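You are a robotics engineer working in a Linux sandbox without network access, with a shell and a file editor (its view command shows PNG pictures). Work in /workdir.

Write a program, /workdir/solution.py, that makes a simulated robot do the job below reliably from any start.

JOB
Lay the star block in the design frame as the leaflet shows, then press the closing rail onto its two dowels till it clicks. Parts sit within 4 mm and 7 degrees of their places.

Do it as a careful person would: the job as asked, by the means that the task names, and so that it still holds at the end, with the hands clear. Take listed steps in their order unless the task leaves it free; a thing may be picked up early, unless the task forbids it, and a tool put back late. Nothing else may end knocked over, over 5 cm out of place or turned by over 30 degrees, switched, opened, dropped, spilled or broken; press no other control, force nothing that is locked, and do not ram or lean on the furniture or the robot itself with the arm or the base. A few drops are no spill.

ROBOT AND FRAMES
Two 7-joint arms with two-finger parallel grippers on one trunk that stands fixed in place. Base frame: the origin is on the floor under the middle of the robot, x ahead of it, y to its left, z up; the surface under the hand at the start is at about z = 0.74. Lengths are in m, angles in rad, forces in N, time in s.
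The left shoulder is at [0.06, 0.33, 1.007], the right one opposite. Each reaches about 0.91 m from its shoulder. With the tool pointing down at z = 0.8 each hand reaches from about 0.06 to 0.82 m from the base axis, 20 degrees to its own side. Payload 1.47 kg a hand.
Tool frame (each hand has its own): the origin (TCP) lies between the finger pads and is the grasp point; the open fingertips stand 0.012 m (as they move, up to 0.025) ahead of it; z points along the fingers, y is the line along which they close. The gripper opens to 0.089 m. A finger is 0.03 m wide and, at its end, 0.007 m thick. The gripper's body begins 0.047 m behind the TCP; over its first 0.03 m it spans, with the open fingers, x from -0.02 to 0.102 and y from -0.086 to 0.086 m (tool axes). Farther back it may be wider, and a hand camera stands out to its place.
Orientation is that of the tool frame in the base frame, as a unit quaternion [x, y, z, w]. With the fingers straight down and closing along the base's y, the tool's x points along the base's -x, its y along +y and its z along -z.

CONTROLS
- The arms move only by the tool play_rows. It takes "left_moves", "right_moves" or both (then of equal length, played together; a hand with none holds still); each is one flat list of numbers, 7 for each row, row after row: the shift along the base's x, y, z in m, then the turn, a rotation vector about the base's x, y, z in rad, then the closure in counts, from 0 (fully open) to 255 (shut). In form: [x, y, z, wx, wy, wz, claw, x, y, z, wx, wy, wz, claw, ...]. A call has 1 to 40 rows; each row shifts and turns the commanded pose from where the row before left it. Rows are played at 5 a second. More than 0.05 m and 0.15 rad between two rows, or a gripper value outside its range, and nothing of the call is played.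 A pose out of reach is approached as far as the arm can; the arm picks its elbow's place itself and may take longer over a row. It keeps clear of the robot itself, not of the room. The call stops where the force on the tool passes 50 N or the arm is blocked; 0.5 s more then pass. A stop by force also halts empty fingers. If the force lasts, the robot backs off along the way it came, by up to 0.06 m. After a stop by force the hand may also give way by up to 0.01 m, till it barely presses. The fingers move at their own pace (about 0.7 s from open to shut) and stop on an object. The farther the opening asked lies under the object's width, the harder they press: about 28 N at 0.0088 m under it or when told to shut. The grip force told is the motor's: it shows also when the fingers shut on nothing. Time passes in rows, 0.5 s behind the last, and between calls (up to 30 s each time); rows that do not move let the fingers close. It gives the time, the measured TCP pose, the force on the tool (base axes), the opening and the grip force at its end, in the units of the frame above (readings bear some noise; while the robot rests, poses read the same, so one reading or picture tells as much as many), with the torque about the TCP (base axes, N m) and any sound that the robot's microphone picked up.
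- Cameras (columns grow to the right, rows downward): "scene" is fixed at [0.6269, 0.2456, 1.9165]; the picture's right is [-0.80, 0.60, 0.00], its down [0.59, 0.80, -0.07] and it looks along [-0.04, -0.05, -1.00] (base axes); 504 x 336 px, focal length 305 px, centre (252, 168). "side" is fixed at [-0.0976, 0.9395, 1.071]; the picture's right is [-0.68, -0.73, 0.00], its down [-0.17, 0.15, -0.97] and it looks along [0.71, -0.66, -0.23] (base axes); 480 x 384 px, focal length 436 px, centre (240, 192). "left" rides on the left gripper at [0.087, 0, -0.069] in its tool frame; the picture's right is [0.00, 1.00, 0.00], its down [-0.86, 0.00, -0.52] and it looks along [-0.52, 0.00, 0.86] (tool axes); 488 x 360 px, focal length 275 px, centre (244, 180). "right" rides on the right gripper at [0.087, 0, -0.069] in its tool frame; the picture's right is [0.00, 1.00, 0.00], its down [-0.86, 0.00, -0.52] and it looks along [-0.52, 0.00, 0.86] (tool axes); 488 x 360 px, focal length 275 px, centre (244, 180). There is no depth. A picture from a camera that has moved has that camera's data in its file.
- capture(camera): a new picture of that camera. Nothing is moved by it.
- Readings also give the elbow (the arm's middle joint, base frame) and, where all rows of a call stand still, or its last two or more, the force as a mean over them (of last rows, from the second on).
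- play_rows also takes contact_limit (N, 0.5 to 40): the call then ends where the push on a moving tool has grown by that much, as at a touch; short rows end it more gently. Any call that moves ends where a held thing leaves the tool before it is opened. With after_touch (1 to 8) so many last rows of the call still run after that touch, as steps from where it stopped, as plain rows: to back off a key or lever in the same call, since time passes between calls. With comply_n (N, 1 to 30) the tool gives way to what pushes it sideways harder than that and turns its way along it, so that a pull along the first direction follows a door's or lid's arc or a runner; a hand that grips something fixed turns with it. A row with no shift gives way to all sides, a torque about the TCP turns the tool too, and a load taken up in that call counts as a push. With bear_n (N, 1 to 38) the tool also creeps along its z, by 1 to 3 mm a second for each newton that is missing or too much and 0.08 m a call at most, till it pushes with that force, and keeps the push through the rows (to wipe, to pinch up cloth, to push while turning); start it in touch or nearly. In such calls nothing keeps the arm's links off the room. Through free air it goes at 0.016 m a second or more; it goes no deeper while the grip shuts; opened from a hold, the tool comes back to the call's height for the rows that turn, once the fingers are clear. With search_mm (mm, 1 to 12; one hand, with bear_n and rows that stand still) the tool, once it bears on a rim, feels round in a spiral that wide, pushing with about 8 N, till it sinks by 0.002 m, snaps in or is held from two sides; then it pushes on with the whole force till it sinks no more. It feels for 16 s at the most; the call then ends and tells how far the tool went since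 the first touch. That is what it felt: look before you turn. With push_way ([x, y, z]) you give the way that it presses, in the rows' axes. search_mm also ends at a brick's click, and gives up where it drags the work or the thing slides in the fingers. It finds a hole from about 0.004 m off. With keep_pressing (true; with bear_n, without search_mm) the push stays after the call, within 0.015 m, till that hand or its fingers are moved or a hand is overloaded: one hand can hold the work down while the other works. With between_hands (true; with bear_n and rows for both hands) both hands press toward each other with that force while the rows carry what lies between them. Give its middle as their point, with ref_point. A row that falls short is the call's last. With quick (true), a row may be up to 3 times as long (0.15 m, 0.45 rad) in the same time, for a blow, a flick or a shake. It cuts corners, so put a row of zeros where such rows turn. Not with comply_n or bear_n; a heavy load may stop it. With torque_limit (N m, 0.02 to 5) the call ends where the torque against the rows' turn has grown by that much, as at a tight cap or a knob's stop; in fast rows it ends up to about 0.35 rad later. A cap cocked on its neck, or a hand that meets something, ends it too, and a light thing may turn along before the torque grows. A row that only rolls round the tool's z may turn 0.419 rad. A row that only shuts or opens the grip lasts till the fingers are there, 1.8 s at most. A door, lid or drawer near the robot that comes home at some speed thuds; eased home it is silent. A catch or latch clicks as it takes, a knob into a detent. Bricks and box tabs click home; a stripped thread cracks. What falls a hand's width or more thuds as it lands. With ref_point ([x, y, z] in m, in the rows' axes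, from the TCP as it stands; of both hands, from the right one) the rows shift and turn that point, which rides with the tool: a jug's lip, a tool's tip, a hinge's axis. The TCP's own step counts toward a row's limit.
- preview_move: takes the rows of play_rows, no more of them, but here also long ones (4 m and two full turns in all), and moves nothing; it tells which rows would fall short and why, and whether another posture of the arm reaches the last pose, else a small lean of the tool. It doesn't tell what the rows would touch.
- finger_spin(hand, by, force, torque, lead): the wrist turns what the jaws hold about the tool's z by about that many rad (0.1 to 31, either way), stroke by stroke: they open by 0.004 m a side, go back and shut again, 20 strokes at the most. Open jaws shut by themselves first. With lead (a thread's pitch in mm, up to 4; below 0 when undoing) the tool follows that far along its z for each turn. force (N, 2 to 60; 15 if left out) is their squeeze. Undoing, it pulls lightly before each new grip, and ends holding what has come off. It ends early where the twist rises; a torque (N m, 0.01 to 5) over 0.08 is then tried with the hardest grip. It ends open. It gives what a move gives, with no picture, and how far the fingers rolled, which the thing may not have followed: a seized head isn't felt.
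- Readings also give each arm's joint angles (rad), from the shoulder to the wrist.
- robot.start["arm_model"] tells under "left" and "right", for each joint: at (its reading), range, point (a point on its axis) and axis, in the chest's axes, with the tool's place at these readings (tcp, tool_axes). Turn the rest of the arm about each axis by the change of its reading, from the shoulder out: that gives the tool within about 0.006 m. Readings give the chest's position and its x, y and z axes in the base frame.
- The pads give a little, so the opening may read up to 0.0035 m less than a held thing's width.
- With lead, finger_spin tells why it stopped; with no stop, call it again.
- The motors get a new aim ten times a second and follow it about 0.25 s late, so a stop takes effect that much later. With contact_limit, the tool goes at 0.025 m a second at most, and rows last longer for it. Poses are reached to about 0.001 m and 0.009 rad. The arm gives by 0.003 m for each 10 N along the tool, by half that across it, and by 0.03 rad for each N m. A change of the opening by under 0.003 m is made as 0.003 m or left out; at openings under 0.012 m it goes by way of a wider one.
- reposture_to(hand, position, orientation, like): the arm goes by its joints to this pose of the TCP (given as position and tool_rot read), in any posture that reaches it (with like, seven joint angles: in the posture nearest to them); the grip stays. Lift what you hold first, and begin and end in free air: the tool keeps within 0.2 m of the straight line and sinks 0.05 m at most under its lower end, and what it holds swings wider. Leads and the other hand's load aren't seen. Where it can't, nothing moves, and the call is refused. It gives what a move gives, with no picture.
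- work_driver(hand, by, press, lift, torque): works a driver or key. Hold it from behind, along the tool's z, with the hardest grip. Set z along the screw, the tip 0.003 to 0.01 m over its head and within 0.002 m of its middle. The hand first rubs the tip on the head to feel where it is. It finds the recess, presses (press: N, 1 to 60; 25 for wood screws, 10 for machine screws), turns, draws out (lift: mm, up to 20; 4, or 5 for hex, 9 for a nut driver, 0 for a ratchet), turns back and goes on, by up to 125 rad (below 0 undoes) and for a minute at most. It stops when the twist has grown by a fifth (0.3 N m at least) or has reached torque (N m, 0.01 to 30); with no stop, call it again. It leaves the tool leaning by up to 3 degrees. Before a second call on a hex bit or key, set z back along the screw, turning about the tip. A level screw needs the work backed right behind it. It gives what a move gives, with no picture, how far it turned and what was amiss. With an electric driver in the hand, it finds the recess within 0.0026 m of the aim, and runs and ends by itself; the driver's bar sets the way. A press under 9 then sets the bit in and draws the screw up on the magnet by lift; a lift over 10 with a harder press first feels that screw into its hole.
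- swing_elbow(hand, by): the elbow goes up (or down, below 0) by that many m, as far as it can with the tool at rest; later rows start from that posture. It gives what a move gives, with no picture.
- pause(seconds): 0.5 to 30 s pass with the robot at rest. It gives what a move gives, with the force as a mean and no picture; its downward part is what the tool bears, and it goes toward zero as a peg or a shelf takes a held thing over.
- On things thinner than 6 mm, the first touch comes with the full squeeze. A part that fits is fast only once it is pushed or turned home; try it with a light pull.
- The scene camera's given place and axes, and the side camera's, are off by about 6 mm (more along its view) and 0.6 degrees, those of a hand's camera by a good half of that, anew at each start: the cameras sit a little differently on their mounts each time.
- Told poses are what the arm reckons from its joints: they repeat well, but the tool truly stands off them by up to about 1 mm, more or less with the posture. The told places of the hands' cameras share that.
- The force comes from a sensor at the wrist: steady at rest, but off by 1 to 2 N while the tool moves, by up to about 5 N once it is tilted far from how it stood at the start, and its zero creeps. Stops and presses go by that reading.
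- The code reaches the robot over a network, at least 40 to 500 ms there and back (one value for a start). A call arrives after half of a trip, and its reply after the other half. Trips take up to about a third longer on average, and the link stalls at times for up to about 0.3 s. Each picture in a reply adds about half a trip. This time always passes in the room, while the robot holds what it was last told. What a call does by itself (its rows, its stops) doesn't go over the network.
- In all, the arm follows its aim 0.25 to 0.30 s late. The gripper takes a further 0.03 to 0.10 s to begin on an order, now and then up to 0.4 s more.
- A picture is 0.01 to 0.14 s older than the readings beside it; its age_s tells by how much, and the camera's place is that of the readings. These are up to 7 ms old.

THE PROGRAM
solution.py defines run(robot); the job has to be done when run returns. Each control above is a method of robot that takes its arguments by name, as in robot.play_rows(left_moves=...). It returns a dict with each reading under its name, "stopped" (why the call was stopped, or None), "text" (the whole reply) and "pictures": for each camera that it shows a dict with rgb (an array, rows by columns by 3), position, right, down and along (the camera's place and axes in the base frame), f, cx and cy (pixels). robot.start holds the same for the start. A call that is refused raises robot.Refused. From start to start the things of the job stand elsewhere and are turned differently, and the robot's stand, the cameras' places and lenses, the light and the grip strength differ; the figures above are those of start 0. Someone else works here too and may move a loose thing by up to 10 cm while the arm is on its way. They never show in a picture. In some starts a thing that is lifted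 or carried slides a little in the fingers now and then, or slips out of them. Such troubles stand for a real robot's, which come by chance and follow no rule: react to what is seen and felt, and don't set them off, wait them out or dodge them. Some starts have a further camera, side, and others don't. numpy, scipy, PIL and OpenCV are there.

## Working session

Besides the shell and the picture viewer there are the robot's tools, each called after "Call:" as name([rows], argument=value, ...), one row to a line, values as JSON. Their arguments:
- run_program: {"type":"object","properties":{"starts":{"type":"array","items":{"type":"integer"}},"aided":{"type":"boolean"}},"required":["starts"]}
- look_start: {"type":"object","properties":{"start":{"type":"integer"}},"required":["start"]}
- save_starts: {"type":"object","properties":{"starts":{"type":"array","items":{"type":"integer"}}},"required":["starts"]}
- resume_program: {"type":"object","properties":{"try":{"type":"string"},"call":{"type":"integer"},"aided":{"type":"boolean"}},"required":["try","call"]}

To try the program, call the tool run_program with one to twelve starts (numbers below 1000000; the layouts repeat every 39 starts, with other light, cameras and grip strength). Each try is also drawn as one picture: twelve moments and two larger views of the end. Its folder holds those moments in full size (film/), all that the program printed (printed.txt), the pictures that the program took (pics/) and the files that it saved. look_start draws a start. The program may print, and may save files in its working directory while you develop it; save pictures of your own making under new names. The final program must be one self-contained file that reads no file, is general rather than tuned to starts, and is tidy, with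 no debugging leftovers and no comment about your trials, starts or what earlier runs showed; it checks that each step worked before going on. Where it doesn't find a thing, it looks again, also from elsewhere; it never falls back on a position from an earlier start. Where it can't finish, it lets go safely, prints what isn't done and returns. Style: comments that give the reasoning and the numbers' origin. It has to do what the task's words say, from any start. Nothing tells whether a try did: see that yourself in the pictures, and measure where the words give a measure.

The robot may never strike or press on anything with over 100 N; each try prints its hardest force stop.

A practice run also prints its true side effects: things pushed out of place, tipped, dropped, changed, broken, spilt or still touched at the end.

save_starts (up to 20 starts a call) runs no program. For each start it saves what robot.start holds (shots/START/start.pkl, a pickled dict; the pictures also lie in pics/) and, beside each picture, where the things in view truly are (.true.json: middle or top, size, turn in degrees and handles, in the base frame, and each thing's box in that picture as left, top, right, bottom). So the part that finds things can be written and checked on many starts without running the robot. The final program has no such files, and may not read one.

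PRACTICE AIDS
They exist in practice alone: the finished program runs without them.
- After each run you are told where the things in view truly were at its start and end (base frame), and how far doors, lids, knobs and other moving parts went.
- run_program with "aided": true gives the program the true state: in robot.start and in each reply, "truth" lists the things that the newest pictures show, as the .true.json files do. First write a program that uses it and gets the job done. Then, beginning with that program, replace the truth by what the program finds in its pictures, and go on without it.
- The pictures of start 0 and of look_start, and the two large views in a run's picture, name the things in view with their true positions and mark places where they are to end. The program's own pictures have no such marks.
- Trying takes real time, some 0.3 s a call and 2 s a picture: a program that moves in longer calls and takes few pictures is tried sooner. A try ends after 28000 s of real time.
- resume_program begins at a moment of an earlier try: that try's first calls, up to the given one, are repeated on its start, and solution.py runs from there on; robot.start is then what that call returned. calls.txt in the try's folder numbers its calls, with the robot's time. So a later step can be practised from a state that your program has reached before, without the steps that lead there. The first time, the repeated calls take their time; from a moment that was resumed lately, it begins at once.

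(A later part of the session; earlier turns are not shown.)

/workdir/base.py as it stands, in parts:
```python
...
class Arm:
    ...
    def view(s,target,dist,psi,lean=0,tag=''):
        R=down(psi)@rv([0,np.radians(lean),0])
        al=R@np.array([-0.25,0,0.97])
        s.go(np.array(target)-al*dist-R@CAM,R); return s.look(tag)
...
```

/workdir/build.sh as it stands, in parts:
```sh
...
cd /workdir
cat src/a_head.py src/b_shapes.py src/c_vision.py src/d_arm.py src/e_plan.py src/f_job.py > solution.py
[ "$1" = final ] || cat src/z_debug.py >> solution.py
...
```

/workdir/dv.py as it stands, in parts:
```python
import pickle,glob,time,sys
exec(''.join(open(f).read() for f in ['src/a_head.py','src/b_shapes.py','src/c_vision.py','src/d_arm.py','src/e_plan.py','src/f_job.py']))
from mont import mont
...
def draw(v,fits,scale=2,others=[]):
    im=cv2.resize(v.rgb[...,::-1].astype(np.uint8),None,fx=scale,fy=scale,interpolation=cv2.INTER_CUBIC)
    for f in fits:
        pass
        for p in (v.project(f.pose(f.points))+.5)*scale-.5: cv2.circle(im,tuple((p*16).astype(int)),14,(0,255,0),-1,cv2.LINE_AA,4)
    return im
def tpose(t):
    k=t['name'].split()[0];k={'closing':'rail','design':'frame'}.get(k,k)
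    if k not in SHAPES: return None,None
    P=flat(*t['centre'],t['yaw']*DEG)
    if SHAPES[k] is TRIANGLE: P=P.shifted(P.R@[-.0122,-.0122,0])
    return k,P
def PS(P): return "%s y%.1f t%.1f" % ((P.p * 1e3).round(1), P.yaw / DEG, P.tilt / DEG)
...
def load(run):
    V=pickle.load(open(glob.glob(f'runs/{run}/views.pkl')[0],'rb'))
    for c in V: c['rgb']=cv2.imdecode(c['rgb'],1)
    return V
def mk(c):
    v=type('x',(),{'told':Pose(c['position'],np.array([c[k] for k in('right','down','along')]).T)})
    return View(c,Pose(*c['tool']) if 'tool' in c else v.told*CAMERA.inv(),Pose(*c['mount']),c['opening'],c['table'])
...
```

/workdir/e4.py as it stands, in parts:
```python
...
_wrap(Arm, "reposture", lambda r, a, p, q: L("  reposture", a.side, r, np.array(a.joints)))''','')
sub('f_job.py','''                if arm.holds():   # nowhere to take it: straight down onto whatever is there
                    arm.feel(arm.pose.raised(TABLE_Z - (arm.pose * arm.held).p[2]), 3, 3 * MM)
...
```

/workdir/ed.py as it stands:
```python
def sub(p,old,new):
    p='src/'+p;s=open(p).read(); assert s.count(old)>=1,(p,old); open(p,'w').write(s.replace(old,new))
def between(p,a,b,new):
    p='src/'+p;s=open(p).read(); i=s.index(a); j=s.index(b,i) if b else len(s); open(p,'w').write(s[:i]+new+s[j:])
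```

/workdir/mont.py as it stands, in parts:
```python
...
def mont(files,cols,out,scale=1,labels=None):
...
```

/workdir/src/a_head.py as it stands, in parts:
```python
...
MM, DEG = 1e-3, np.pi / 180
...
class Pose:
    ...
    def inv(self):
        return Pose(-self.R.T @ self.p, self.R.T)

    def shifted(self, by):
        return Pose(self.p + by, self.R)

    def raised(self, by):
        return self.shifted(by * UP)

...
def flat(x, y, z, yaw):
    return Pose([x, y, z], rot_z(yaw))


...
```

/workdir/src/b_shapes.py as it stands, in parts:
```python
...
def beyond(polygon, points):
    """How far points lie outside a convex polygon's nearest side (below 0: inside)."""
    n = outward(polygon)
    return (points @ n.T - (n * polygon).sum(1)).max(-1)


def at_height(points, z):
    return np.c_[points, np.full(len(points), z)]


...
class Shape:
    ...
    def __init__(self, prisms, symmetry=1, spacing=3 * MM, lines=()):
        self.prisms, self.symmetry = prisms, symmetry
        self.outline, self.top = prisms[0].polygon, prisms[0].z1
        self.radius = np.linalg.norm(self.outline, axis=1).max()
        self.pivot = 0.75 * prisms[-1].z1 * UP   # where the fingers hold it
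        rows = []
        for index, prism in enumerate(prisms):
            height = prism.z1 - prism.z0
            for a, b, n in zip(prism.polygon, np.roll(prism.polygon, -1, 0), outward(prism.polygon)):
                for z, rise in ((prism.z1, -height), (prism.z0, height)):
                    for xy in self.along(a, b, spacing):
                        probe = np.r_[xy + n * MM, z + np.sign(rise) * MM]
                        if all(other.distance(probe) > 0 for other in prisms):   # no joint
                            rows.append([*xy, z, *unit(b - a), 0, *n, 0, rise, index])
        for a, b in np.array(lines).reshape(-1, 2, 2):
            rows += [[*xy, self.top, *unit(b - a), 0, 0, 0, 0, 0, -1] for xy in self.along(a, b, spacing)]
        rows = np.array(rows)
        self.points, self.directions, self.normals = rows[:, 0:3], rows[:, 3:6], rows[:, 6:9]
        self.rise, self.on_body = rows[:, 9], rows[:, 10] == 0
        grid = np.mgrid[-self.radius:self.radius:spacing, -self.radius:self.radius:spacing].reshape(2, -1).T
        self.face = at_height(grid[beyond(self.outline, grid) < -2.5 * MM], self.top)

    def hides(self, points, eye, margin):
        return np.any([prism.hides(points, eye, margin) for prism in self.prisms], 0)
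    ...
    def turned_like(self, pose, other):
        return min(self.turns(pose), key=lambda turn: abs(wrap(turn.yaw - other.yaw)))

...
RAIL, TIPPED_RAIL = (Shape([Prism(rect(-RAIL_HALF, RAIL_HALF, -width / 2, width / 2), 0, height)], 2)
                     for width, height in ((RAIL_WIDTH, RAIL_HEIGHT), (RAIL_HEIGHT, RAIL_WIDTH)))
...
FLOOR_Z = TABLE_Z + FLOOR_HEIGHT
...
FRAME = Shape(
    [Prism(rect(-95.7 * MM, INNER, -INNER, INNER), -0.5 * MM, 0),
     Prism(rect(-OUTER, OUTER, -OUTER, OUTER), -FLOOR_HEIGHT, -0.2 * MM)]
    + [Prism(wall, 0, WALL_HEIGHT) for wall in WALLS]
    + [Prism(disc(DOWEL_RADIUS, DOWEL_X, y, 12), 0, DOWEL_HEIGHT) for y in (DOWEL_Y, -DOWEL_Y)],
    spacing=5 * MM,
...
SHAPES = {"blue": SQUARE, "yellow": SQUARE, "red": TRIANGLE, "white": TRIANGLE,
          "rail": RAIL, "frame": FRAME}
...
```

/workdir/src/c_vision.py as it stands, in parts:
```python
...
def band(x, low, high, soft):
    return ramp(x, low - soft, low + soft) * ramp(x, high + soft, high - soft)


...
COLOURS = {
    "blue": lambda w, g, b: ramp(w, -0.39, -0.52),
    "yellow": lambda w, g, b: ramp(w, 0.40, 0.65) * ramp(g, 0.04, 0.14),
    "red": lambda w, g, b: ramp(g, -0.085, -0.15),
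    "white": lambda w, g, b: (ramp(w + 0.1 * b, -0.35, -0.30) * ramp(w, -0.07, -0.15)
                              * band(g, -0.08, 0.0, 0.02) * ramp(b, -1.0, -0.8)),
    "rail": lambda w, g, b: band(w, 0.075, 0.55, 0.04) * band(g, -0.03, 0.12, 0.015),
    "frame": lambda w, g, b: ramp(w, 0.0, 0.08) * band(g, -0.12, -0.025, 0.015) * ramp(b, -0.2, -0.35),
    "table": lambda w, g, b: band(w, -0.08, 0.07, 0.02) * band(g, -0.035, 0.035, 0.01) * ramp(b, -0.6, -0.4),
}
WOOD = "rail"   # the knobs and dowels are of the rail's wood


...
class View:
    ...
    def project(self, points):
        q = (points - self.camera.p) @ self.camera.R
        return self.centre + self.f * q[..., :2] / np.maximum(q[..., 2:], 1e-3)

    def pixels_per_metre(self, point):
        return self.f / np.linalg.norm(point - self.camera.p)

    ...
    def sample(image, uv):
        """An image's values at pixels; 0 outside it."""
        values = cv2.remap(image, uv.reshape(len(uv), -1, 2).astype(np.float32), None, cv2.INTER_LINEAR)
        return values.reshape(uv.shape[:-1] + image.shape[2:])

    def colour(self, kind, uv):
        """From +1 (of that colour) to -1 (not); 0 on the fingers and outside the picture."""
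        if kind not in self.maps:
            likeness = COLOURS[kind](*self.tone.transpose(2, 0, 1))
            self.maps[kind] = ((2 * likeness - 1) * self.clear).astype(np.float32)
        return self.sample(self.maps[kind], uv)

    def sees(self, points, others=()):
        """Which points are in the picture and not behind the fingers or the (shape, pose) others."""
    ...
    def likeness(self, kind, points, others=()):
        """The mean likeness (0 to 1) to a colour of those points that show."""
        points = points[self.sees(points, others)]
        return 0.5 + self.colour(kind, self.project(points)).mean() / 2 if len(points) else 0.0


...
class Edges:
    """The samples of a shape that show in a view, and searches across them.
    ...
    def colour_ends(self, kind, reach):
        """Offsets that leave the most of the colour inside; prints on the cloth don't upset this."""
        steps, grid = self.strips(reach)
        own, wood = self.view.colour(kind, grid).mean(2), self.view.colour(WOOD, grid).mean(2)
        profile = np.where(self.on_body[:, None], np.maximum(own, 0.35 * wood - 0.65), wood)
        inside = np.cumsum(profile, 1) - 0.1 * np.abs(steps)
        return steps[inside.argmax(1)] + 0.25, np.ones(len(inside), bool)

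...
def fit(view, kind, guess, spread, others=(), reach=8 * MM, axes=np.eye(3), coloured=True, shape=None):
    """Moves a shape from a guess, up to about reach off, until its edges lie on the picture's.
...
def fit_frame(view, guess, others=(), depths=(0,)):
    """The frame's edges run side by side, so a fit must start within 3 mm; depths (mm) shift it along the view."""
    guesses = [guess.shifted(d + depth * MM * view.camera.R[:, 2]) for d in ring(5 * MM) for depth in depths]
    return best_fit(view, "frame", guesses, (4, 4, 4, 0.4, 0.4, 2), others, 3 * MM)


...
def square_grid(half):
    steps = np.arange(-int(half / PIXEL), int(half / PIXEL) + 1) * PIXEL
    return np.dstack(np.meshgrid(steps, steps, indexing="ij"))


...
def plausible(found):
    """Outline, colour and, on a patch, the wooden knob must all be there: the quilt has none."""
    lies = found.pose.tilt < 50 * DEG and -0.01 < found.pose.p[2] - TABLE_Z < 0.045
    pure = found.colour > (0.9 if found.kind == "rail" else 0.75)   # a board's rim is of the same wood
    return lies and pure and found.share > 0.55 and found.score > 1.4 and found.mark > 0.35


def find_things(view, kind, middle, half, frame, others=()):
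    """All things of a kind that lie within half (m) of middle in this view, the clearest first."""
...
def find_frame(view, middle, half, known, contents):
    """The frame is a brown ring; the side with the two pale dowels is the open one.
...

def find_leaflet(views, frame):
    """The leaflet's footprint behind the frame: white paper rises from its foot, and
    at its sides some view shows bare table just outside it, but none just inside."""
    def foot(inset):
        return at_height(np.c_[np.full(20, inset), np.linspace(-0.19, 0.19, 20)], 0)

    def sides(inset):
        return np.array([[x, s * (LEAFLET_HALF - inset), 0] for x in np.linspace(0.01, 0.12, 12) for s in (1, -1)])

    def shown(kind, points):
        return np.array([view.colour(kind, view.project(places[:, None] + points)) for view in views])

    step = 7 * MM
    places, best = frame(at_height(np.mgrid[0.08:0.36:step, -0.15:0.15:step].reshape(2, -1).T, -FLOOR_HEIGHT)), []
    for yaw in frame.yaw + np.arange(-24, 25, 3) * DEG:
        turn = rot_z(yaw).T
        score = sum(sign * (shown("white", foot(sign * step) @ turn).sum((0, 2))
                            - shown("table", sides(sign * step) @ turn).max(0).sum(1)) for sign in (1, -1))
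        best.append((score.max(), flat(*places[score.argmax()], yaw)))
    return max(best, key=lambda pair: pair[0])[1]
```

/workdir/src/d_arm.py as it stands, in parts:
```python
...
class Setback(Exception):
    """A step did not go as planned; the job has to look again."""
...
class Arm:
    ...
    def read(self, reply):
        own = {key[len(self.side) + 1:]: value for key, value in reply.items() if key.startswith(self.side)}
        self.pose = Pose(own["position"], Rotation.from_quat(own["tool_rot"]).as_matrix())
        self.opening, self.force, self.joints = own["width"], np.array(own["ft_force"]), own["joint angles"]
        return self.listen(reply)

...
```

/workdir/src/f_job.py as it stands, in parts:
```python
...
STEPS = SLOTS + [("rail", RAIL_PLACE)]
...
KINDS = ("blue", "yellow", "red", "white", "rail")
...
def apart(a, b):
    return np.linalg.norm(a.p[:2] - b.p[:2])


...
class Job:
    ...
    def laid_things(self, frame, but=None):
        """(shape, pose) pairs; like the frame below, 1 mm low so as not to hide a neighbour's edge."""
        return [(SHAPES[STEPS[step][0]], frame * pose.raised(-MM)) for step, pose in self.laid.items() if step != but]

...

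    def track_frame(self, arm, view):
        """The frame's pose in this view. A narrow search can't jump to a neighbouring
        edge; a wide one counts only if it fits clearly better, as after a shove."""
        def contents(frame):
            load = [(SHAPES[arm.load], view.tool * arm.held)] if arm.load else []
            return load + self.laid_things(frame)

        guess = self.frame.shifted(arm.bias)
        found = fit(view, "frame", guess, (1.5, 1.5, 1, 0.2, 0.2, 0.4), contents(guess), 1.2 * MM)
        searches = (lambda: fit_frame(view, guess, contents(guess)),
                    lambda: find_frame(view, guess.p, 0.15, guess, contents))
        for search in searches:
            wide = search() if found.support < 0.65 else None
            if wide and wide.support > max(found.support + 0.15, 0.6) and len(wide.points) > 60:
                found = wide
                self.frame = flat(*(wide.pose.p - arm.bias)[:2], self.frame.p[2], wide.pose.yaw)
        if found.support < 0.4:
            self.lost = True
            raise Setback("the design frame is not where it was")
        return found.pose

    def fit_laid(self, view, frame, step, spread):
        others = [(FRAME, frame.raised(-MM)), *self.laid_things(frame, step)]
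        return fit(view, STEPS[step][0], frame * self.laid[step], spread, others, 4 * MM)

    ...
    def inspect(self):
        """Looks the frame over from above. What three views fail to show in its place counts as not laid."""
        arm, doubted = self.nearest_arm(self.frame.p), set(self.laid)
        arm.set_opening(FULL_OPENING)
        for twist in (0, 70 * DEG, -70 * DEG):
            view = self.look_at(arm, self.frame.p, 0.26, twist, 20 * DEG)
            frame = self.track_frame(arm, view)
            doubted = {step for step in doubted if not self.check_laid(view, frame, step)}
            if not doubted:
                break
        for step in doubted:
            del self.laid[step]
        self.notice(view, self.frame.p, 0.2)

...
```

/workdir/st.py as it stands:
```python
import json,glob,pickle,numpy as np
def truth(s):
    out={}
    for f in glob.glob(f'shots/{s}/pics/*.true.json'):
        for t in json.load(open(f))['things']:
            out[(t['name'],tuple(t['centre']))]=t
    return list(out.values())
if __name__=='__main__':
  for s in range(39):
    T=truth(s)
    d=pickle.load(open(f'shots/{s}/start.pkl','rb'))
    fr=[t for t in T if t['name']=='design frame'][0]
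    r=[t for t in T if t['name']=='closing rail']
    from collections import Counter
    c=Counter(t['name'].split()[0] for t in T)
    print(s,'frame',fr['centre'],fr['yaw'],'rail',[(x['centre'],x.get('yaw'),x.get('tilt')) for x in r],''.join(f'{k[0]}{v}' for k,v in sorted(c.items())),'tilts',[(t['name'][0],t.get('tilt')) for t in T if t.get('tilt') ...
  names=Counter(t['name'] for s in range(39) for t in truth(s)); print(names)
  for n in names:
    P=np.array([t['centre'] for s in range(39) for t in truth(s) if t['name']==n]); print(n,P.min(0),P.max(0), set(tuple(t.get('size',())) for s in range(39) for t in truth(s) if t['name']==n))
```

View /workdir/v/a.png

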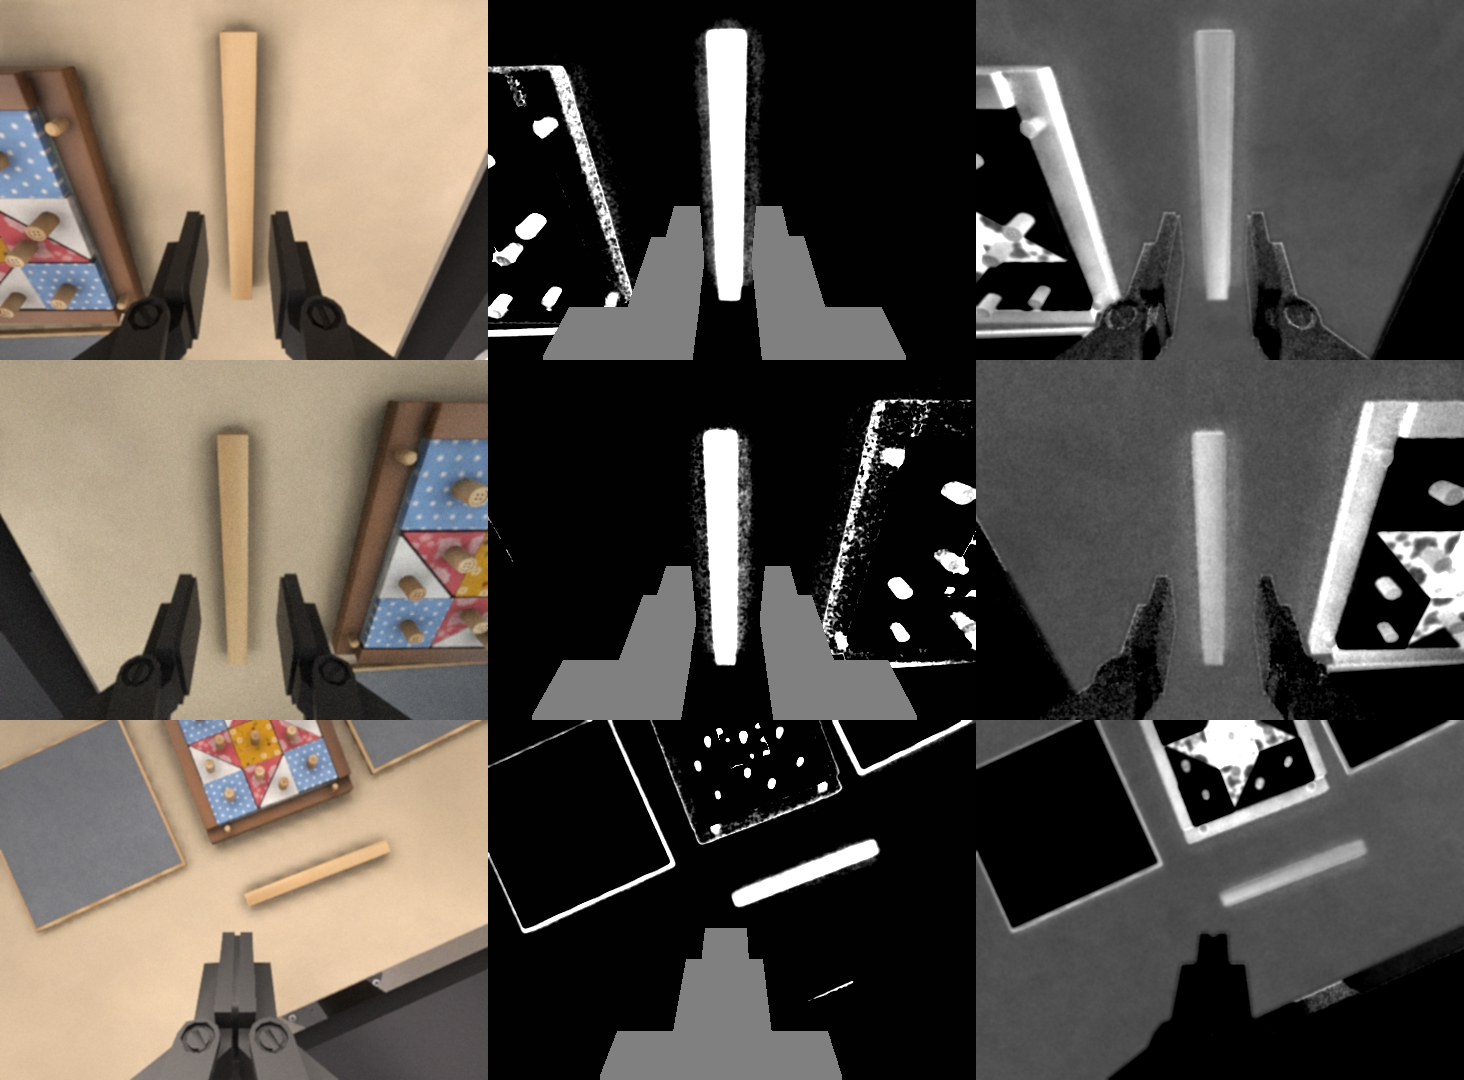

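```bash
cd /workdir && cat > y6.py <<'EOF'
# true rail views: fitted by contrast; colour end offsets and warmth
exec(open('dv.py').read())
R=[]
for f in sorted(glob.glob('runs/01[5-7]*')+glob.glob('runs/02[45]*')):
    run=f[5:];V=load(run);k=0
    for i,c in enumerate(V):
        if not c['truth']: continue
        T={tpose(t)[0]:(tpose(t)[1],t) for t in c['truth']}
        if 'rail' not in T or T['rail'][1]['tilt']>20: continue
        P=T['rail'][0].raised(-7.9*MM)
        v=mk(c) if (np.linalg.norm(P.p[:2]-c['tool'][0][:2])<.15 or i<5) else None
        if v is None or v.sees(P(RAIL.face)).mean()<.55: continue
        k+=1
        if k>16 and k%6: continue
        g=fit(v,'rail',P,(30,30,4,.1,3,30),(),5*MM,P.R,False)
        if g.support<.75: continue
        rim=Edges(v,RAIL,g.pose,(),True);o=rim.colour_ends('rail',9.0)[0]
        pts=g.pose(RAIL.face);w=v.sample(v.tone,v.project(pts[v.sees(pts)]))[:,0]
        R.append((run,i,bool(c['load']),v.pixels_per_metre(P.p)*MM,*np.percentile(o,[10,50,90]),*np.percentile(w,[5,50]),g.outline,g.support,g.colour))
pickle.dump(R,open('y6.pkl','wb'))
A=np.array([r[3:] for r in R]);print(len(R));print(np.percentile(A,[0,1,5,25,50,75,95,99,100],axis=0).round(2))
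for r in sorted(R,key=lambda r:r[9])[:30]: print(r[0],r[1],r[2],np.array(r[3:]).round(2))
EOF
python3 y6.py
```

```text
578
[[ 0.47 -8.75 -1.75 -0.25  0.02  0.12  0.19  0.76  0.81]
 [ 0.49 -5.67 -0.75 -0.07  0.09  0.15  0.33  0.77  0.95]
 [ 0.54 -3.25 -0.25  0.75  0.12  0.16  0.53  0.82  0.98]
 [ 0.97 -1.25  0.25  1.25  0.14  0.18  0.79  0.9   1.  ]
 [ 1.23 -0.75  0.75  1.75  0.15  0.19  0.93  0.95  1.  ]
 [ 1.55  0.25  1.25  2.75  0.17  0.2   0.99  0.97  1.  ]
 [ 1.76  0.75  2.25  9.25  0.18  0.22  1.    0.99  1.  ]
 [ 1.96  1.25  2.75  9.25  0.19  0.24  1.    1.    1.  ]
 [ 2.13  1.65  3.75  9.25  0.24  0.27  1.    1.    1.  ]]
025_start83 198 False [0.61 1.25 2.25 2.75 0.15 0.18 0.19 0.97 1.  ]
025_start83 105 False [0.61 1.25 2.25 2.75 0.15 0.18 0.2  0.97 1.  ]
025_start83 151 False [0.61 1.25 2.25 2.75 0.15 0.19 0.23 0.97 1.  ]
025_start83 130 False [1.11 0.25 2.75 3.75 0.17 0.21 0.29 0.92 1.  ]
025_start83 183 False [1.09 0.75 2.75 3.75 0.18 0.21 0.31 0.91 1.  ]
025_start83 97 False [1.24 1.2  2.75 3.3  0.16 0.2  0.33 0.94 1.  ]
025_start83 123 False [1.11 0.75 2.75 3.3  0.17 0.2  0.33 0.92 1.  ]
025_start83 137 False [1.09 0.75 2.75 3.8  0.18 0.21 0.33 0.92 1.  ]
024_start1 15 True [1.71 0.45 3.75 9.25 0.18 0.25 0.35 0.94 1.  ]
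025_start83 262 False [1.1  0.25 2.75 3.75 0.17 0.2  0.36 0.9  1.  ]
025_start83 169 False [1.1  0.25 2.75 3.75 0.17 0.2  0.37 0.94 1.  ]
025_start83 176 False [1.1  0.75 2.75 3.75 0.18 0.21 0.37 0.92 1.  ]
024_start1 14 False [1.55 0.75 2.75 9.25 0.24 0.27 0.37 0.96 1.  ]
025_start83 104 False [1.11 0.75 2.75 3.75 0.17 0.21 0.39 0.9  1.  ]
025_start83 150 False [1.11 0.75 2.75 3.25 0.17 0.2  0.39 0.91 1.  ]
016_start58 196 False [1.31 0.75 2.75 9.25 0.2  0.23 0.41 0.96 1.  ]
017_start60 1 False [ 0.53 -1.25  2.25  3.3   0.16  0.19  0.43  0.89  0.98]
025_start83 190 False [1.11 0.25 2.75 3.75 0.18 0.21 0.44 0.91 1.  ]
016_start50 109 False [1.13 0.75 2.75 3.75 0.17 0.21 0.46 0.96 1.  ]
016_start58 194 False [1.19 1.25 2.75 9.25 0.18 0.22 0.47 0.95 1.  ]
024_start1 45 False [ 1.13 -0.75  2.75  6.8   0.17  0.2   0.47  0.96  1.  ]
016_start42 102 False [1.23 0.7  2.75 7.3  0.15 0.19 0.49 0.87 0.99]
016_start46 104 False [ 1.18 -1.25  3.    9.25  0.15  0.19  0.49  0.94  1.  ]
016_start50 108 False [1.24 1.2  2.75 3.75 0.17 0.2  0.49 0.98 1.  ]
016_start50 110 False [1.36 1.25 2.75 6.05 0.18 0.22 0.49 0.99 1.  ]
016_start52 104 False [ 1.2  -0.25  2.    9.25  0.15  0.19  0.5   0.88  1.  ]
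015_start5 113 False [1.11 0.75 2.25 9.25 0.17 0.2  0.51 0.94 1.  ]
024_start7 41 False [ 1.12 -0.75  2.25  9.25  0.17  0.2   0.51  0.94  1.  ]
025_start77 173 False [1.27 0.25 1.25 9.25 0.15 0.2  0.52 0.97 1.  ]
015_start30 105 False [1.11 0.75 2.25 7.9  0.15 0.19 0.53 0.94 1.  ]
```

```bash
cd /workdir && cat > y7.py <<'EOF'
exec(open('dv.py').read())
R=pickle.load(open('y6.pkl','rb'));cur=None;out={}
for r in R:
    if r[0]!=cur: cur=r[0];V=load(cur)
    c=V[r[1]];v=mk(c);P={tpose(t)[0]:tpose(t)[1] for t in c['truth']}['rail'].raised(-7.9*MM)
    g=fit(v,'rail',P,(30,30,4,.1,3,30),(),5*MM,P.R,False);rim=Edges(v,RAIL,g.pose,(),True)
    for th,soft in ((.075,.04),(.095,.03),(.11,.025)):
        COLOURS['rail']=lambda w,g,b: band(w,th,.55,soft)*band(g,-.03,.12,.015);v.maps={}
        o=rim.colour_ends('rail',7.)[0];tol=1.8+.6*r[3]
        out.setdefault(th,[]).append(((np.abs(o)<tol).mean(),(np.abs(o-.75)<tol+.5).mean(),v.likeness('rail',g.pose(RAIL.face)),np.median(o)))
for th,A in out.items(): print(th);print(np.percentile(A,[0,1,5,25,50,99],axis=0).round(2).T)
EOF
python3 y7.py
```

```text
0.075
[[ 0.19  0.33  0.53  0.79  0.93  1.  ]
 [ 0.54  0.57  0.64  0.87  0.96  1.  ]
 [ 0.81  0.95  0.98  1.    1.    1.  ]
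 [-1.75 -0.75 -0.25  0.25  0.75  2.75]]
0.095
[[ 0.5   0.56  0.63  0.85  0.94  1.  ]
 [ 0.55  0.58  0.69  0.91  0.97  1.  ]
 [ 0.71  0.92  0.98  1.    1.    1.  ]
 [-1.75 -1.25 -0.75 -0.25  0.25  2.25]]
0.11
[[ 0.58  0.61  0.69  0.89  0.96  1.  ]
 [ 0.49  0.56  0.68  0.91  0.97  1.  ]
 [ 0.61  0.85  0.95  0.99  1.    1.  ]
 [-2.25 -1.25 -1.25 -0.75  0.25  1.75]]
```

```bash
cd /workdir && cat ev.py; cat t9.py
```

```text
# first CHECK after each placement, and last CHECK of each step
import sys,re,numpy as np
for run in sys.argv[1:]:
    first={};last={}
    for l in open(f'runs/{run}/log.txt'):
        m=re.search(r'CHECK (\d+) True \[([^\]]*)\] y(\S+)',l)
        if m:
            v=np.r_[np.array(m[2].split(),float)[:2],float(m[3])];first.setdefault(int(m[1]),v);last[int(m[1])]=v
    for n,D in(('first',first),('last ',last)): print(run,n,' '.join('%d:%.1f,%.1f'%(k,*v[:2])+(',y%.0f'%v[2] if abs(v[2])>1.5 else '') for k,v in sorted(D.items())))
exec(open('dv.py').read())
from st import truth
from types import SimpleNamespace as NS
print(CAMERA.R.T)
im=np.full((500,500,3),255,np.uint8)
for n,(k,P) in enumerate(SLOTS):
    q=footprint(SHAPES[k],P);uv=(250-q[:,::-1]*2200).astype(np.int32);cv2.fillPoly(im,[uv],{'blue':(255,120,0),'yellow':(0,220,255),'red':(0,0,255),'white':(200,200,200)}[k]);cv2.putText(im,str(n),tuple((250-P.p[1::-1]*2200).astype(int)),0,.6,(0,0,0),2)
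cv2.imwrite('v/a.png',im)
for s in map(int,sys.argv[1:]):
    d=pickle.load(open(f'shots/{s}/start.pkl','rb'));d.setdefault('text','');arms=[Arm(NS(start=d),x) for x in('left','right')];T=truth(s);t0=time.time()
    things=[];leaf=None
    for t in T:
        k,P=tpose(t)
        if k=='frame': F=flat(*P.p[:2],FLOOR_Z,P.yaw+np.pi/2)
        elif k: things.append(NS(kind=k,pose=P.raised(-.008 if k=='rail' else -.0113)))
        elif 'leaflet' in t['name']: leaf=flat(*t['centre'][:2],.74,(t['yaw']+90)*DEG)*flat(-.0965,0,0,0)
    fixed=[(FRAME,F)]+([(LEAFLET,leaf*LEAFLET_AXES)] if leaf else []);out=[]
    for k,S in SLOTS+[('rail',RAIL_PLACE)]:
        sh=SHAPES[k];goals=[(0,g) for g in sh.turns(F*S)];cands=[t for t in things if t.kind==k]
        if not cands: out.append(k[0]+'?');continue
        ob=lambda t:fixed+[(SHAPES[o.kind],o.pose) for o in things if o is not t]
        plans=[p for p in(choose_plan(arms,t,goals,ob(t),[]) for t in cands) if p];tag=''
        if not plans or min(p.cost for p in plans)>4:
            st=[(0,flat(.35,0 if k!='rail' else .2,.74,y)) for y in np.arange(0,360/sh.symmetry,45)*DEG];plans=[p for p in(choose_plan(arms,t,st,ob(t),[]) for t in cands) if p];tag='*'
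        if not plans: out.append(k[0]+'!!'+str([t.pose.p[:2] for t in cands]));things.remove(cands[0]);continue
        p=min(plans,key=lambda p:p.cost);things.remove(p.thing);fixed.append((sh,F*S))
        if tag:
            t=NS(kind=k,pose=p.goal);p2=choose_plan(arms,t,goals,ob(t)[:len(fixed)-1],[]);tag='*' if p2 and p2.cost<4 else '*!!'
        out.append('%s%s%d%s'%(k[:2] if k=='rail' else k[0],p.arm.side[0].upper(),round(p.grasp.pick.tilt/DEG),tag+('s%d'%round(p.grasp.roll/DEG) if p.grasp.roll else ''))+('(%.1f)'%p.cost if p.cost>2 else ''))
    print(s,'' if leaf else 'noleaf',*out,'%.0fs'%(time.time()-t0),flush=True)
```

```bash
cd /workdir && cat > y8.py <<'EOF'
# detection regression on recorded views. argv: threshold soft
exec(open('dv.py').read())
if len(sys.argv)>1:
    th,soft=map(float,sys.argv[1:3]);COLOURS['rail']=lambda w,g,b: band(w,th,.55,soft)*band(g,-.03,.12,.015)
from collections import Counter
C=Counter();marks=[]
for f in sorted(glob.glob('runs/01[5-7]*')+glob.glob('runs/025*')):
    run=f[5:];V=load(run);out=[]
    F=next((flat(*tpose(t)[1].p[:2],FLOOR_Z,tpose(t)[1].yaw+np.pi/2) for cc in V for t in cc['truth'] if tpose(t)[0]=='frame'))
    for i,c in enumerate(V[:110]):
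        if c['load'] or not c['truth']: continue
        T=[(*tpose(t),t) for t in c['truth']]
        near=[k for k,P,t in T if k=='rail' and np.linalg.norm(P.p[:2]-c['tool'][0][:2])<.15 and P.p[2]<.76]
        if i>=5 and not near: continue
        v=mk(c)
        for kind in (KINDS if i<5 else ['rail']):
            fs=find_things(v,kind,v.camera.p,.4 if i<5 else .25,F,[(FRAME,F.raised(-MM))])
            tr=[P for k,P,t in T if k==kind]
            for g in fs:
                if not any(np.linalg.norm(g.pose.p[:2]-P.p[:2])<.03 for P in tr): C[kind,'FP']+=1;out.append('%d:FP%s'%(i,kind))
                elif kind!='rail': marks.append(g.mark)
            for P in tr:
                Q=flat(*P.p[:2],P.p[2]-(.008 if kind=='rail' else .0113),P.yaw)
                if v.sees(Q(SHAPES[kind].face)).mean()>.75 and np.abs(P.p-v.camera.p)[:2].max()<(.36 if i<5 else .2):
                    hit=any(np.linalg.norm(g.pose.p[:2]-P.p[:2])<.03 for g in fs);C[kind,'hit' if hit else 'miss']+=1
                    if not hit and kind=='rail': out.append('%d:miss'%i)
    if out: print(run,*out,flush=True)
print(sorted(C.items()),np.percentile(marks,[1,5,25]))
EOF
(python3 y8.py > y8a.txt &  python3 y8.py 0.10 0.028 > y8b.txt; wait); cat y8a.txt; echo; cat y8b.txt
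```

```text
Still running in the background as job /tmp/bash_jobs.1000/40831ae90f83 (pid 7962).
```

```bash
cd /workdir && cat y8a.txt; echo; cat y8b.txt; ls runs/025_start90 runs/025_start90/film | head -40
```

```text
015_start30 101:miss
015_start5 103:miss 104:miss
016_start48 0:miss
025_start77 19:FPrail
025_start83 97:miss 104:miss 105:miss
025_start90 62:FPrail
025_start94 64:miss
[(('blue', 'hit'), 328), (('blue', 'miss'), 2), (('rail', 'FP'), 2), (('rail', 'hit'), 174), (('rail', 'miss'), 8), (('red', 'hit'), 234), (('red', 'miss'), 3), (('white', 'hit'), 206), (('white', 'miss'), 3), (('yellow', 'hit'), 110)] [0.618 0.78  0.947]

016_start48 0:miss
025_start77 19:FPrail
025_start90 62:FPrail
025_start94 64:miss
[(('blue', 'hit'), 328), (('blue', 'miss'), 2), (('rail', 'FP'), 2), (('rail', 'hit'), 180), (('rail', 'miss'), 2), (('red', 'hit'), 232), (('red', 'miss'), 5), (('white', 'hit'), 206), (('white', 'miss'), 3), (('yellow', 'hit'), 110)] [0.531 0.662 0.887]
runs/025_start90:
calls.txt
film
film.png
log.txt
pics
printed.txt
solution.py
views.pkl

runs/025_start90/film:
00_0s.png
01_68s.png
02_112s.png
03_142s.png
04_205s.png
05_289s.png
06_402s.png
07_561s.png
08_786s.png
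09_927s.png
10_1092s.png
11_1253s.png
```

```bash
cd /workdir && cat > y9.py <<'EOF'
exec(open('dv.py').read())
ims=[]
for run,i in (('025_start77',19),('025_start90',62),('025_start94',64),('016_start48',0)):
    V=load(run);c=V[i];v=mk(c)
    F=next((flat(*tpose(t)[1].p[:2],FLOOR_Z,tpose(t)[1].yaw+np.pi/2) for cc in V for t in cc['truth'] if tpose(t)[0]=='frame'))
    fs=find_things(v,'rail',v.camera.p,.25,F,[(FRAME,F.raised(-MM))]);print(fs,[t['centre'] for t in c['truth'] if 'rail' in t['name']])
    ims.append(draw(v,fs,1))
e=cv2.imread('runs/025_start90/film/11_1253s.png');print(e.shape);ims.append(cv2.resize(e,(488,360)))
mont(ims,3,'v/a.png',1,['']*5)
EOF
python3 y9.py; tail -5 runs/025_start90/log.txt
```

```text
[rail [776.1 439.4 746.2] y167.0 t1.9 sup 0.78 out 0.81 col 0.90 mark 0.40 share 0.82 n 86] [[0.826, 0.429, 0.754]]
[rail [659.5 422.5 747.4] y15.6 t0.5 sup 0.97 out 0.93 col 1.00 mark 0.48 share 0.59 n 60] [[0.713, 0.436, 0.756]]
[] [[0.737, 0.51, 0.756]]
[] [[0.632, 0.418, 0.756]]
(400, 640, 3)
1241.0 SETBACK the right hand fell short of its aim
1241.0 FREE
1245.2 SETBACK the right hand fell short of its aim
1245.2   park right  [ 1.   1.   0.5  1.2 -1.   1.   1.5]
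1250.8   move right [ 330. -560. 1050.] y-40.4 t0.0 err [-1.   0.3 -1.1] 0.3 w 89.0
```

View /workdir/v/a.png

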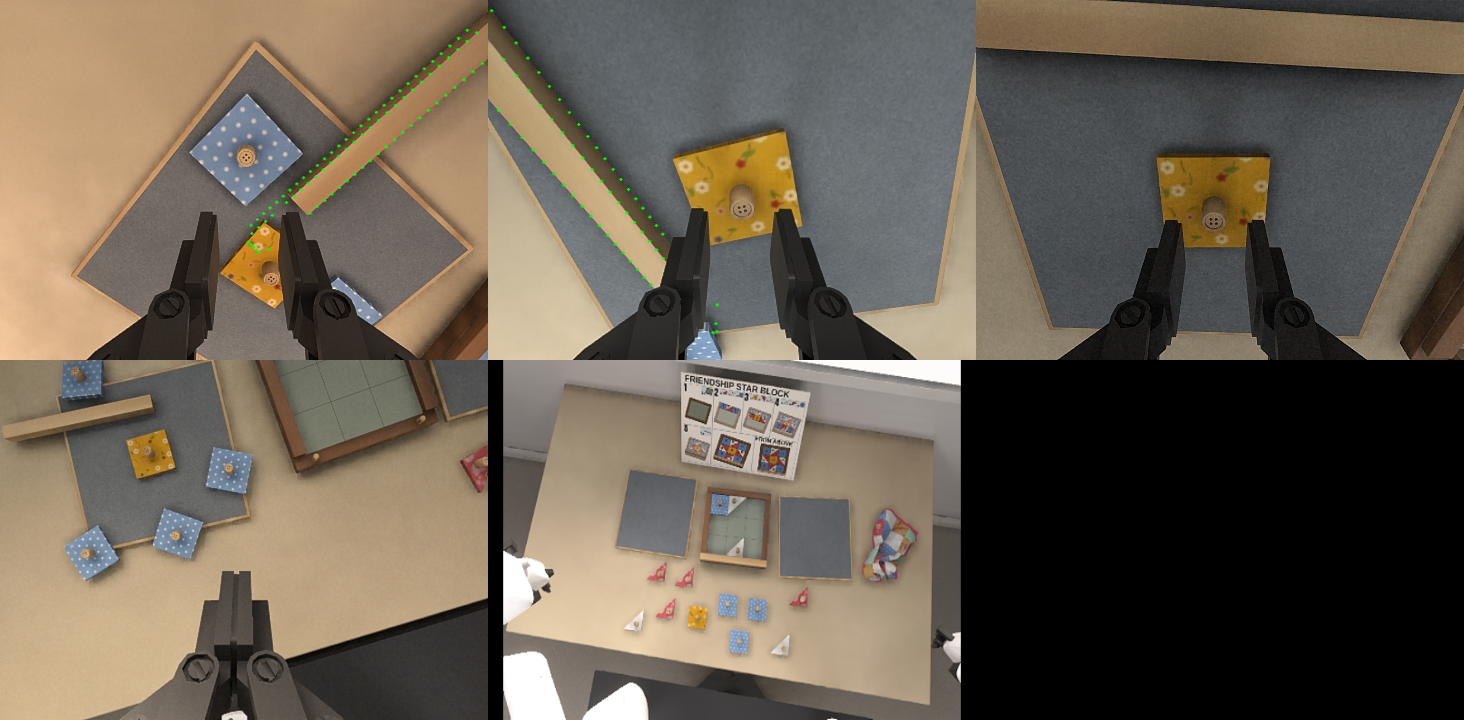

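```bash
cd /workdir && rm -rf src_bak25 && cp -r src src_bak25 && cat > e1.py <<'EOF'
from ed import *
sub('c_vision.py', """    "rail": lambda w, g, b: band(w, 0.075, 0.55, 0.04) * band(g, -0.03, 0.12, 0.015),
""", """    "rail": lambda w, g, b: band(w, 0.10, 0.55, 0.03) * band(g, -0.03, 0.12, 0.015),
    "knob": lambda w, g, b: band(w, 0.075, 0.55, 0.04) * band(g, -0.03, 0.12, 0.015),
""")
sub('c_vision.py', """WOOD = "rail"   # the knobs and dowels are of the rail's wood
""", "")
import re
s=open('src/c_vision.py').read().replace('WOOD','"knob"');open('src/c_vision.py','w').write(s)
sub('c_vision.py', "found.score > 1.4 and found.mark > 0.35", "found.score > 1.4 and found.mark > 0.5")
EOF
python3 e1.py; grep -n 'WOOD\|"knob"' src/*.py | cut -c1-160
cat > y10.py <<'EOF'
# frame re-finding from wrong guesses in inspect views
exec(open('dv.py').read())
from types import SimpleNamespace as NS
rng=np.random.default_rng(int(sys.argv[1]));R=[]
def laid_from_truth(c,F):
    laid={}
    for t in c['truth']:
        k,P=tpose(t)
        if k in (None,'frame'): continue
        q=F.inv()*flat(*P.p[:2],F.p[2],P.yaw)
        for s,(kind,slot) in enumerate(STEPS):
            if kind==k and apart(q,slot)<6*MM and P.p[2]<.775: laid[s]=SHAPES[k].turned_like(q,slot)
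    return laid
for f in sorted(glob.glob('runs/01[67]*')+glob.glob('runs/025*'))[int(sys.argv[1])::2]:
    run=f[5:];V=load(run)
    idx=[i for i,c in enumerate(V) if i>13 and c['opening']>.085 and abs(c['tool'][0][2]-.9235)<.002]
    for i in (idx[:2]+idx[-2:] if len(idx)>4 else idx):
        c=V[i];v=mk(c);P=[tpose(t)[1] for t in c['truth'] if 'frame' in t['name']][0]
        F=flat(*P.p[:2],FLOOR_Z,P.yaw+np.pi/2);j=Job.__new__(Job);j.laid=laid_from_truth(c,F)
        ref=fit_frame(v,F,j.laid_things(F));F=flat(*ref.pose.p,ref.pose.yaw)
        for k in range(8):
            d=[2,4,7,10,15,20,25,60][k]*MM;a=rng.choice([0,1,2,3,rng.uniform(0,4)])*np.pi/2
            j.frame=F*flat(d*np.cos(a),d*np.sin(a),0,rng.normal()*min(d*100,4)*DEG*rng.integers(2))
            try: e=F.inv()*j.track_frame(NS(load=None,bias=np.zeros(3)),v,*([True] if len(sys.argv)>2 else []))
            except Setback: R.append((k,-1));print(run,i,k,'lost');continue
            err=max(np.linalg.norm(e.p[:2]),abs(e.yaw)*.1)*1e3;R.append((k,err))
            if err>1.2: print(run,i,len(j.laid),'ref %.2f'%ref.support,k,'err',PS(e),flush=True)
R=np.array(R);print(len(R),(R[:,1]>1.2).sum(),(R[:,1]<0).sum())
EOF
(python3 y10.py 0 > y10a.txt & python3 y10.py 1 > y10b.txt; wait); tail -n 25 y10a.txt; tail -n 1 y10b.txt
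```

```text
src/c_vision.py:24:    "knob": lambda w, g, b: band(w, 0.075, 0.55, 0.04) * band(g, -0.03, 0.12, 0.015),
src/c_vision.py:151:        own, wood = self.view.colour(kind, grid).mean(2), self.view.colour("knob", grid).mean(2)
src/c_vision.py:219:                self.mark = view.likeness("knob", pose(at_height(disc(3 * MM), KNOB_TOP)), others)
src/c_vision.py:416:        return max(fits, key=lambda f: f.support + 0.1 * view.likeness("knob", f.pose(DOWEL_TOPS)))
017_start71 105 14 ref 0.85 1 err [ 3.4 -0.3 -0. ] y-0.0 t0.1
017_start71 105 14 ref 0.85 4 err [14.6 -0.3 -0.1] y-0.0 t0.1
017_start71 105 14 ref 0.85 5 err [-21.1   0.    0.2] y-0.0 t0.5
025_start73 96 13 ref 0.76 6 err [ 0.4 20.4 -0.7] y-0.0 t0.5
025_start73 103 14 ref 0.72 5 err [19.5 -0.4 -0.2] y0.1 t0.0
025_start73 103 14 ref 0.72 6 err [ 0.6 19.9 -1.5] y0.1 t0.2
025_start75 105 14 ref 0.85 1 err [ 4.1  0.  -0. ] y-0.0 t0.0
025_start75 105 14 ref 0.85 2 err [-4.4  0.  -0. ] y-0.0 t0.0
025_start75 105 14 ref 0.85 3 err [-4.1 -0.1  0.1] y-0.0 t0.1
025_start75 105 14 ref 0.85 4 err [-21.   -0.1   0.1] y-0.1 t0.2
025_start75 105 14 ref 0.85 7 err [19.6  0.  -0. ] y0.0 t0.1
025_start77 103 13 ref 0.80 4 err [-6.  -0.1  0.1] y-0.0 t0.0
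025_start77 227 14 ref 0.83 1 err [ 5.1 -0.  -0. ] y-0.1 t0.0
025_start77 227 14 ref 0.83 2 err [-6.6 -0.  -0. ] y-0.0 t0.1
025_start79 98 14 ref 0.85 6 err [-25.4  -0.2   0. ] y0.0 t0.2
025_start86 103 14 ref 0.69 4 err [ 0.4 20.  -1.4] y0.1 t0.1
025_start86 103 14 ref 0.69 5 err [-22.4   0.2   0.2] y-0.1 t0.4
025_start86 103 14 ref 0.69 6 err [ 0.4 20.1 -1.3] y0.1 t0.1
025_start86 104 14 ref 0.76 0 err [-2.2 -0.1  0.1] y0.1 t0.2
025_start86 104 14 ref 0.76 5 err [  0.5 -20.9  -1.1] y0.1 t0.1
025_start92 93 13 ref 0.79 1 err [-5.9  0.   0.1] y-0.0 t0.1
025_start92 93 13 ref 0.79 2 err [-6. -0.  0.] y-0.0 t0.1
025_start92 100 14 ref 0.83 4 err [-21.9  -0.    0.1] y-0.0 t0.6
025_start92 100 14 ref 0.83 5 err [19.2 -0.3 -0. ] y-0.1 t0.2
448 91 2
408 86 3
```

```bash
cd /workdir && cat > e1.py <<'EOF'
from ed import *
sub('b_shapes.py', """        self.face = at_height(grid[beyond(self.outline, grid) < -2.5 * MM], self.top)
""", """        self.face = at_height(grid[beyond(self.outline, grid) < -2.5 * MM], self.top)
        self.hem = (self.points - 1.5 * MM * self.normals)[self.on_body & (self.rise < 0)]   # just inside its outline
""")
sub('c_vision.py', """def find_leaflet(views, frame):""", """def match_laid(view, laid, frame, reach=0.0):
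    \"\"\"Shifts the frame by up to reach to where the hems of the (kind, pose) things in it best show their colours.

    Gives that pose, and as a score about the number of things that match.
    \"\"\"
    shifts = at_height(square_grid(reach).reshape(-1, 2), 0)
    scores = -np.linalg.norm(shifts, axis=1)
    for kind, pose in laid:
        scores += view.colour(kind, view.project(shifts[:, None] + (frame * pose)(SHAPES[kind].hem))).mean(1)
    return frame.shifted(shifts[scores.argmax()]), scores.max()


def find_leaflet(views, frame):""")
between('f_job.py', "    def track_frame(self, arm, view):", "    def fit_laid(", '''    def refit_frame(self, view, guess, load=()):
        """A narrow search, which can't jump to a neighbouring edge."""
        return fit(view, "frame", guess, (1.5, 1.5, 1, 0.2, 0.2, 0.4), [*load, *self.laid_things(guess)], 1.2 * MM)

    def trusted(self, found):
        if found.support < 0.4:
            self.lost = True
            raise Setback("the design frame is not where it was")
        return found.pose

    def track_frame(self, arm, view):
        """The frame's pose in a close view, which shows too little of it to follow more than 2 mm."""
        load = [(SHAPES[arm.load], view.tool * arm.held)] if arm.load else []
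        return self.trusted(self.refit_frame(view, self.frame.shifted(arm.bias), load))

    def locate_frame(self, arm, view):
        """The frame's pose in a view of all of it; it is light, and may have been shoved.
        Once it is filled, its own edges are easily mistaken for each other, but the patches' are not."""
        laid = [(STEPS[step][0], pose) for step, pose in self.laid.items()]
        fits = [self.refit_frame(view, self.frame.shifted(arm.bias))]
        fits += filter(None, [find_frame(view, self.frame.p, 0.2, self.frame, self.laid_things)])
        fits += [self.refit_frame(view, match_laid(view, laid, found.pose, 0.03)[0]) for found in fits]
        frame = self.trusted(max(fits, key=lambda f: f.support + 0.1 * match_laid(view, laid, f.pose)[1]))
        self.frame = flat(*(frame.p - arm.bias)[:2], self.frame.p[2], frame.yaw)
        return frame

''')
sub('f_job.py', """            frame = self.track_frame(arm, view)
            doubted =""", """            frame = self.locate_frame(arm, view)
            doubted =""")
EOF
python3 e1.py; sed -i 's/j.track_frame(NS(load=None,bias=np.zeros(3)),v,.*else \[\]))/j.locate_frame(NS(load=None,bias=np.zeros(3)),v)/' y10.py; grep -n locate y10.py; 
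time (python3 y10.py 0 > y10a.txt & python3 y10.py 1 > y10b.txt; wait); tail -n 25 y10a.txt; tail -n 25 y10b.txt
```

```text
24:            try: e=F.inv()*j.locate_frame(NS(load=None,bias=np.zeros(3)),v)
016_start58 20 0 ref 0.73 2 err [2.8 0.2 5. ] y-0.6 t2.3
016_start58 20 0 ref 0.73 3 err [ 8.   0.1 -0.6] y-0.1 t0.2
016_start58 20 0 ref 0.73 4 err [2.8 0.2 5. ] y-0.6 t2.3
016_start58 20 0 ref 0.73 6 err [2.9 0.2 5. ] y-0.6 t2.3
017_start66 100 14 ref 0.84 0 err [1.9 0.4 0. ] y0.0 t0.3
017_start66 100 14 ref 0.84 1 err [1.9 0.4 0. ] y0.0 t0.3
017_start66 100 14 ref 0.84 2 err [1.9 0.4 0. ] y0.0 t0.3
017_start66 100 14 ref 0.84 3 err [ 1.9  0.4 -0. ] y0.0 t0.3
017_start66 100 14 ref 0.84 4 err [1.9 0.4 0. ] y0.0 t0.3
017_start66 100 14 ref 0.84 5 err [1.9 0.3 0. ] y0.0 t0.2
017_start66 100 14 ref 0.84 6 err [1.9 0.4 0. ] y0.0 t0.3
017_start66 100 14 ref 0.84 7 err [ 1.9  0.4 -0. ] y0.0 t0.3
448 12 0
016_start45 101 14 ref 0.79 0 err [ 1.7 -0.  -0. ] y0.0 t0.0
016_start45 101 14 ref 0.79 1 err [ 1.7  0.  -0. ] y0.0 t0.1
016_start45 101 14 ref 0.79 2 err [ 1.7  0.1 -0. ] y0.0 t0.2
016_start45 101 14 ref 0.79 3 err [1.7 0.1 0. ] y0.1 t0.2
016_start45 101 14 ref 0.79 4 err [ 1.7  0.2 -0.1] y-0.0 t0.2
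016_start45 101 14 ref 0.79 5 err [ 1.7  0.1 -0. ] y0.0 t0.2
016_start45 101 14 ref 0.79 6 err [ 1.7  0.1 -0. ] y0.0 t0.2
016_start45 101 14 ref 0.79 7 err [ 1.7  0.2 -0. ] y0.0 t0.3
016_start54 95 13 ref 0.69 6 err [0.4 1.3 0.6] y0.4 t0.3
016_start54 95 13 ref 0.69 7 err [0.7 1.3 1.2] y0.3 t0.5
017_start65 118 14 ref 0.68 0 err [1.8 0.1 0.1] y0.0 t0.2
017_start65 118 14 ref 0.68 1 err [1.8 0.2 0.1] y0.0 t0.3
017_start65 118 14 ref 0.68 2 err [1.9 0.1 0.1] y0.0 t0.2
017_start65 118 14 ref 0.68 3 err [ 1.8 -0.2  0.1] y0.1 t0.1
017_start65 118 14 ref 0.68 4 err [1.8 0.2 0.1] y0.0 t0.3
017_start65 118 14 ref 0.68 5 err [1.8 0.2 0.1] y0.0 t0.3
017_start65 118 14 ref 0.68 6 err [1.9 0.2 0.1] y0.0 t0.3
017_start65 118 14 ref 0.68 7 err [1.8 0.2 0.1] y0.0 t0.3
408 18 0
real	6m22.534s
user	12m10.524s
sys	0m1.160s
```

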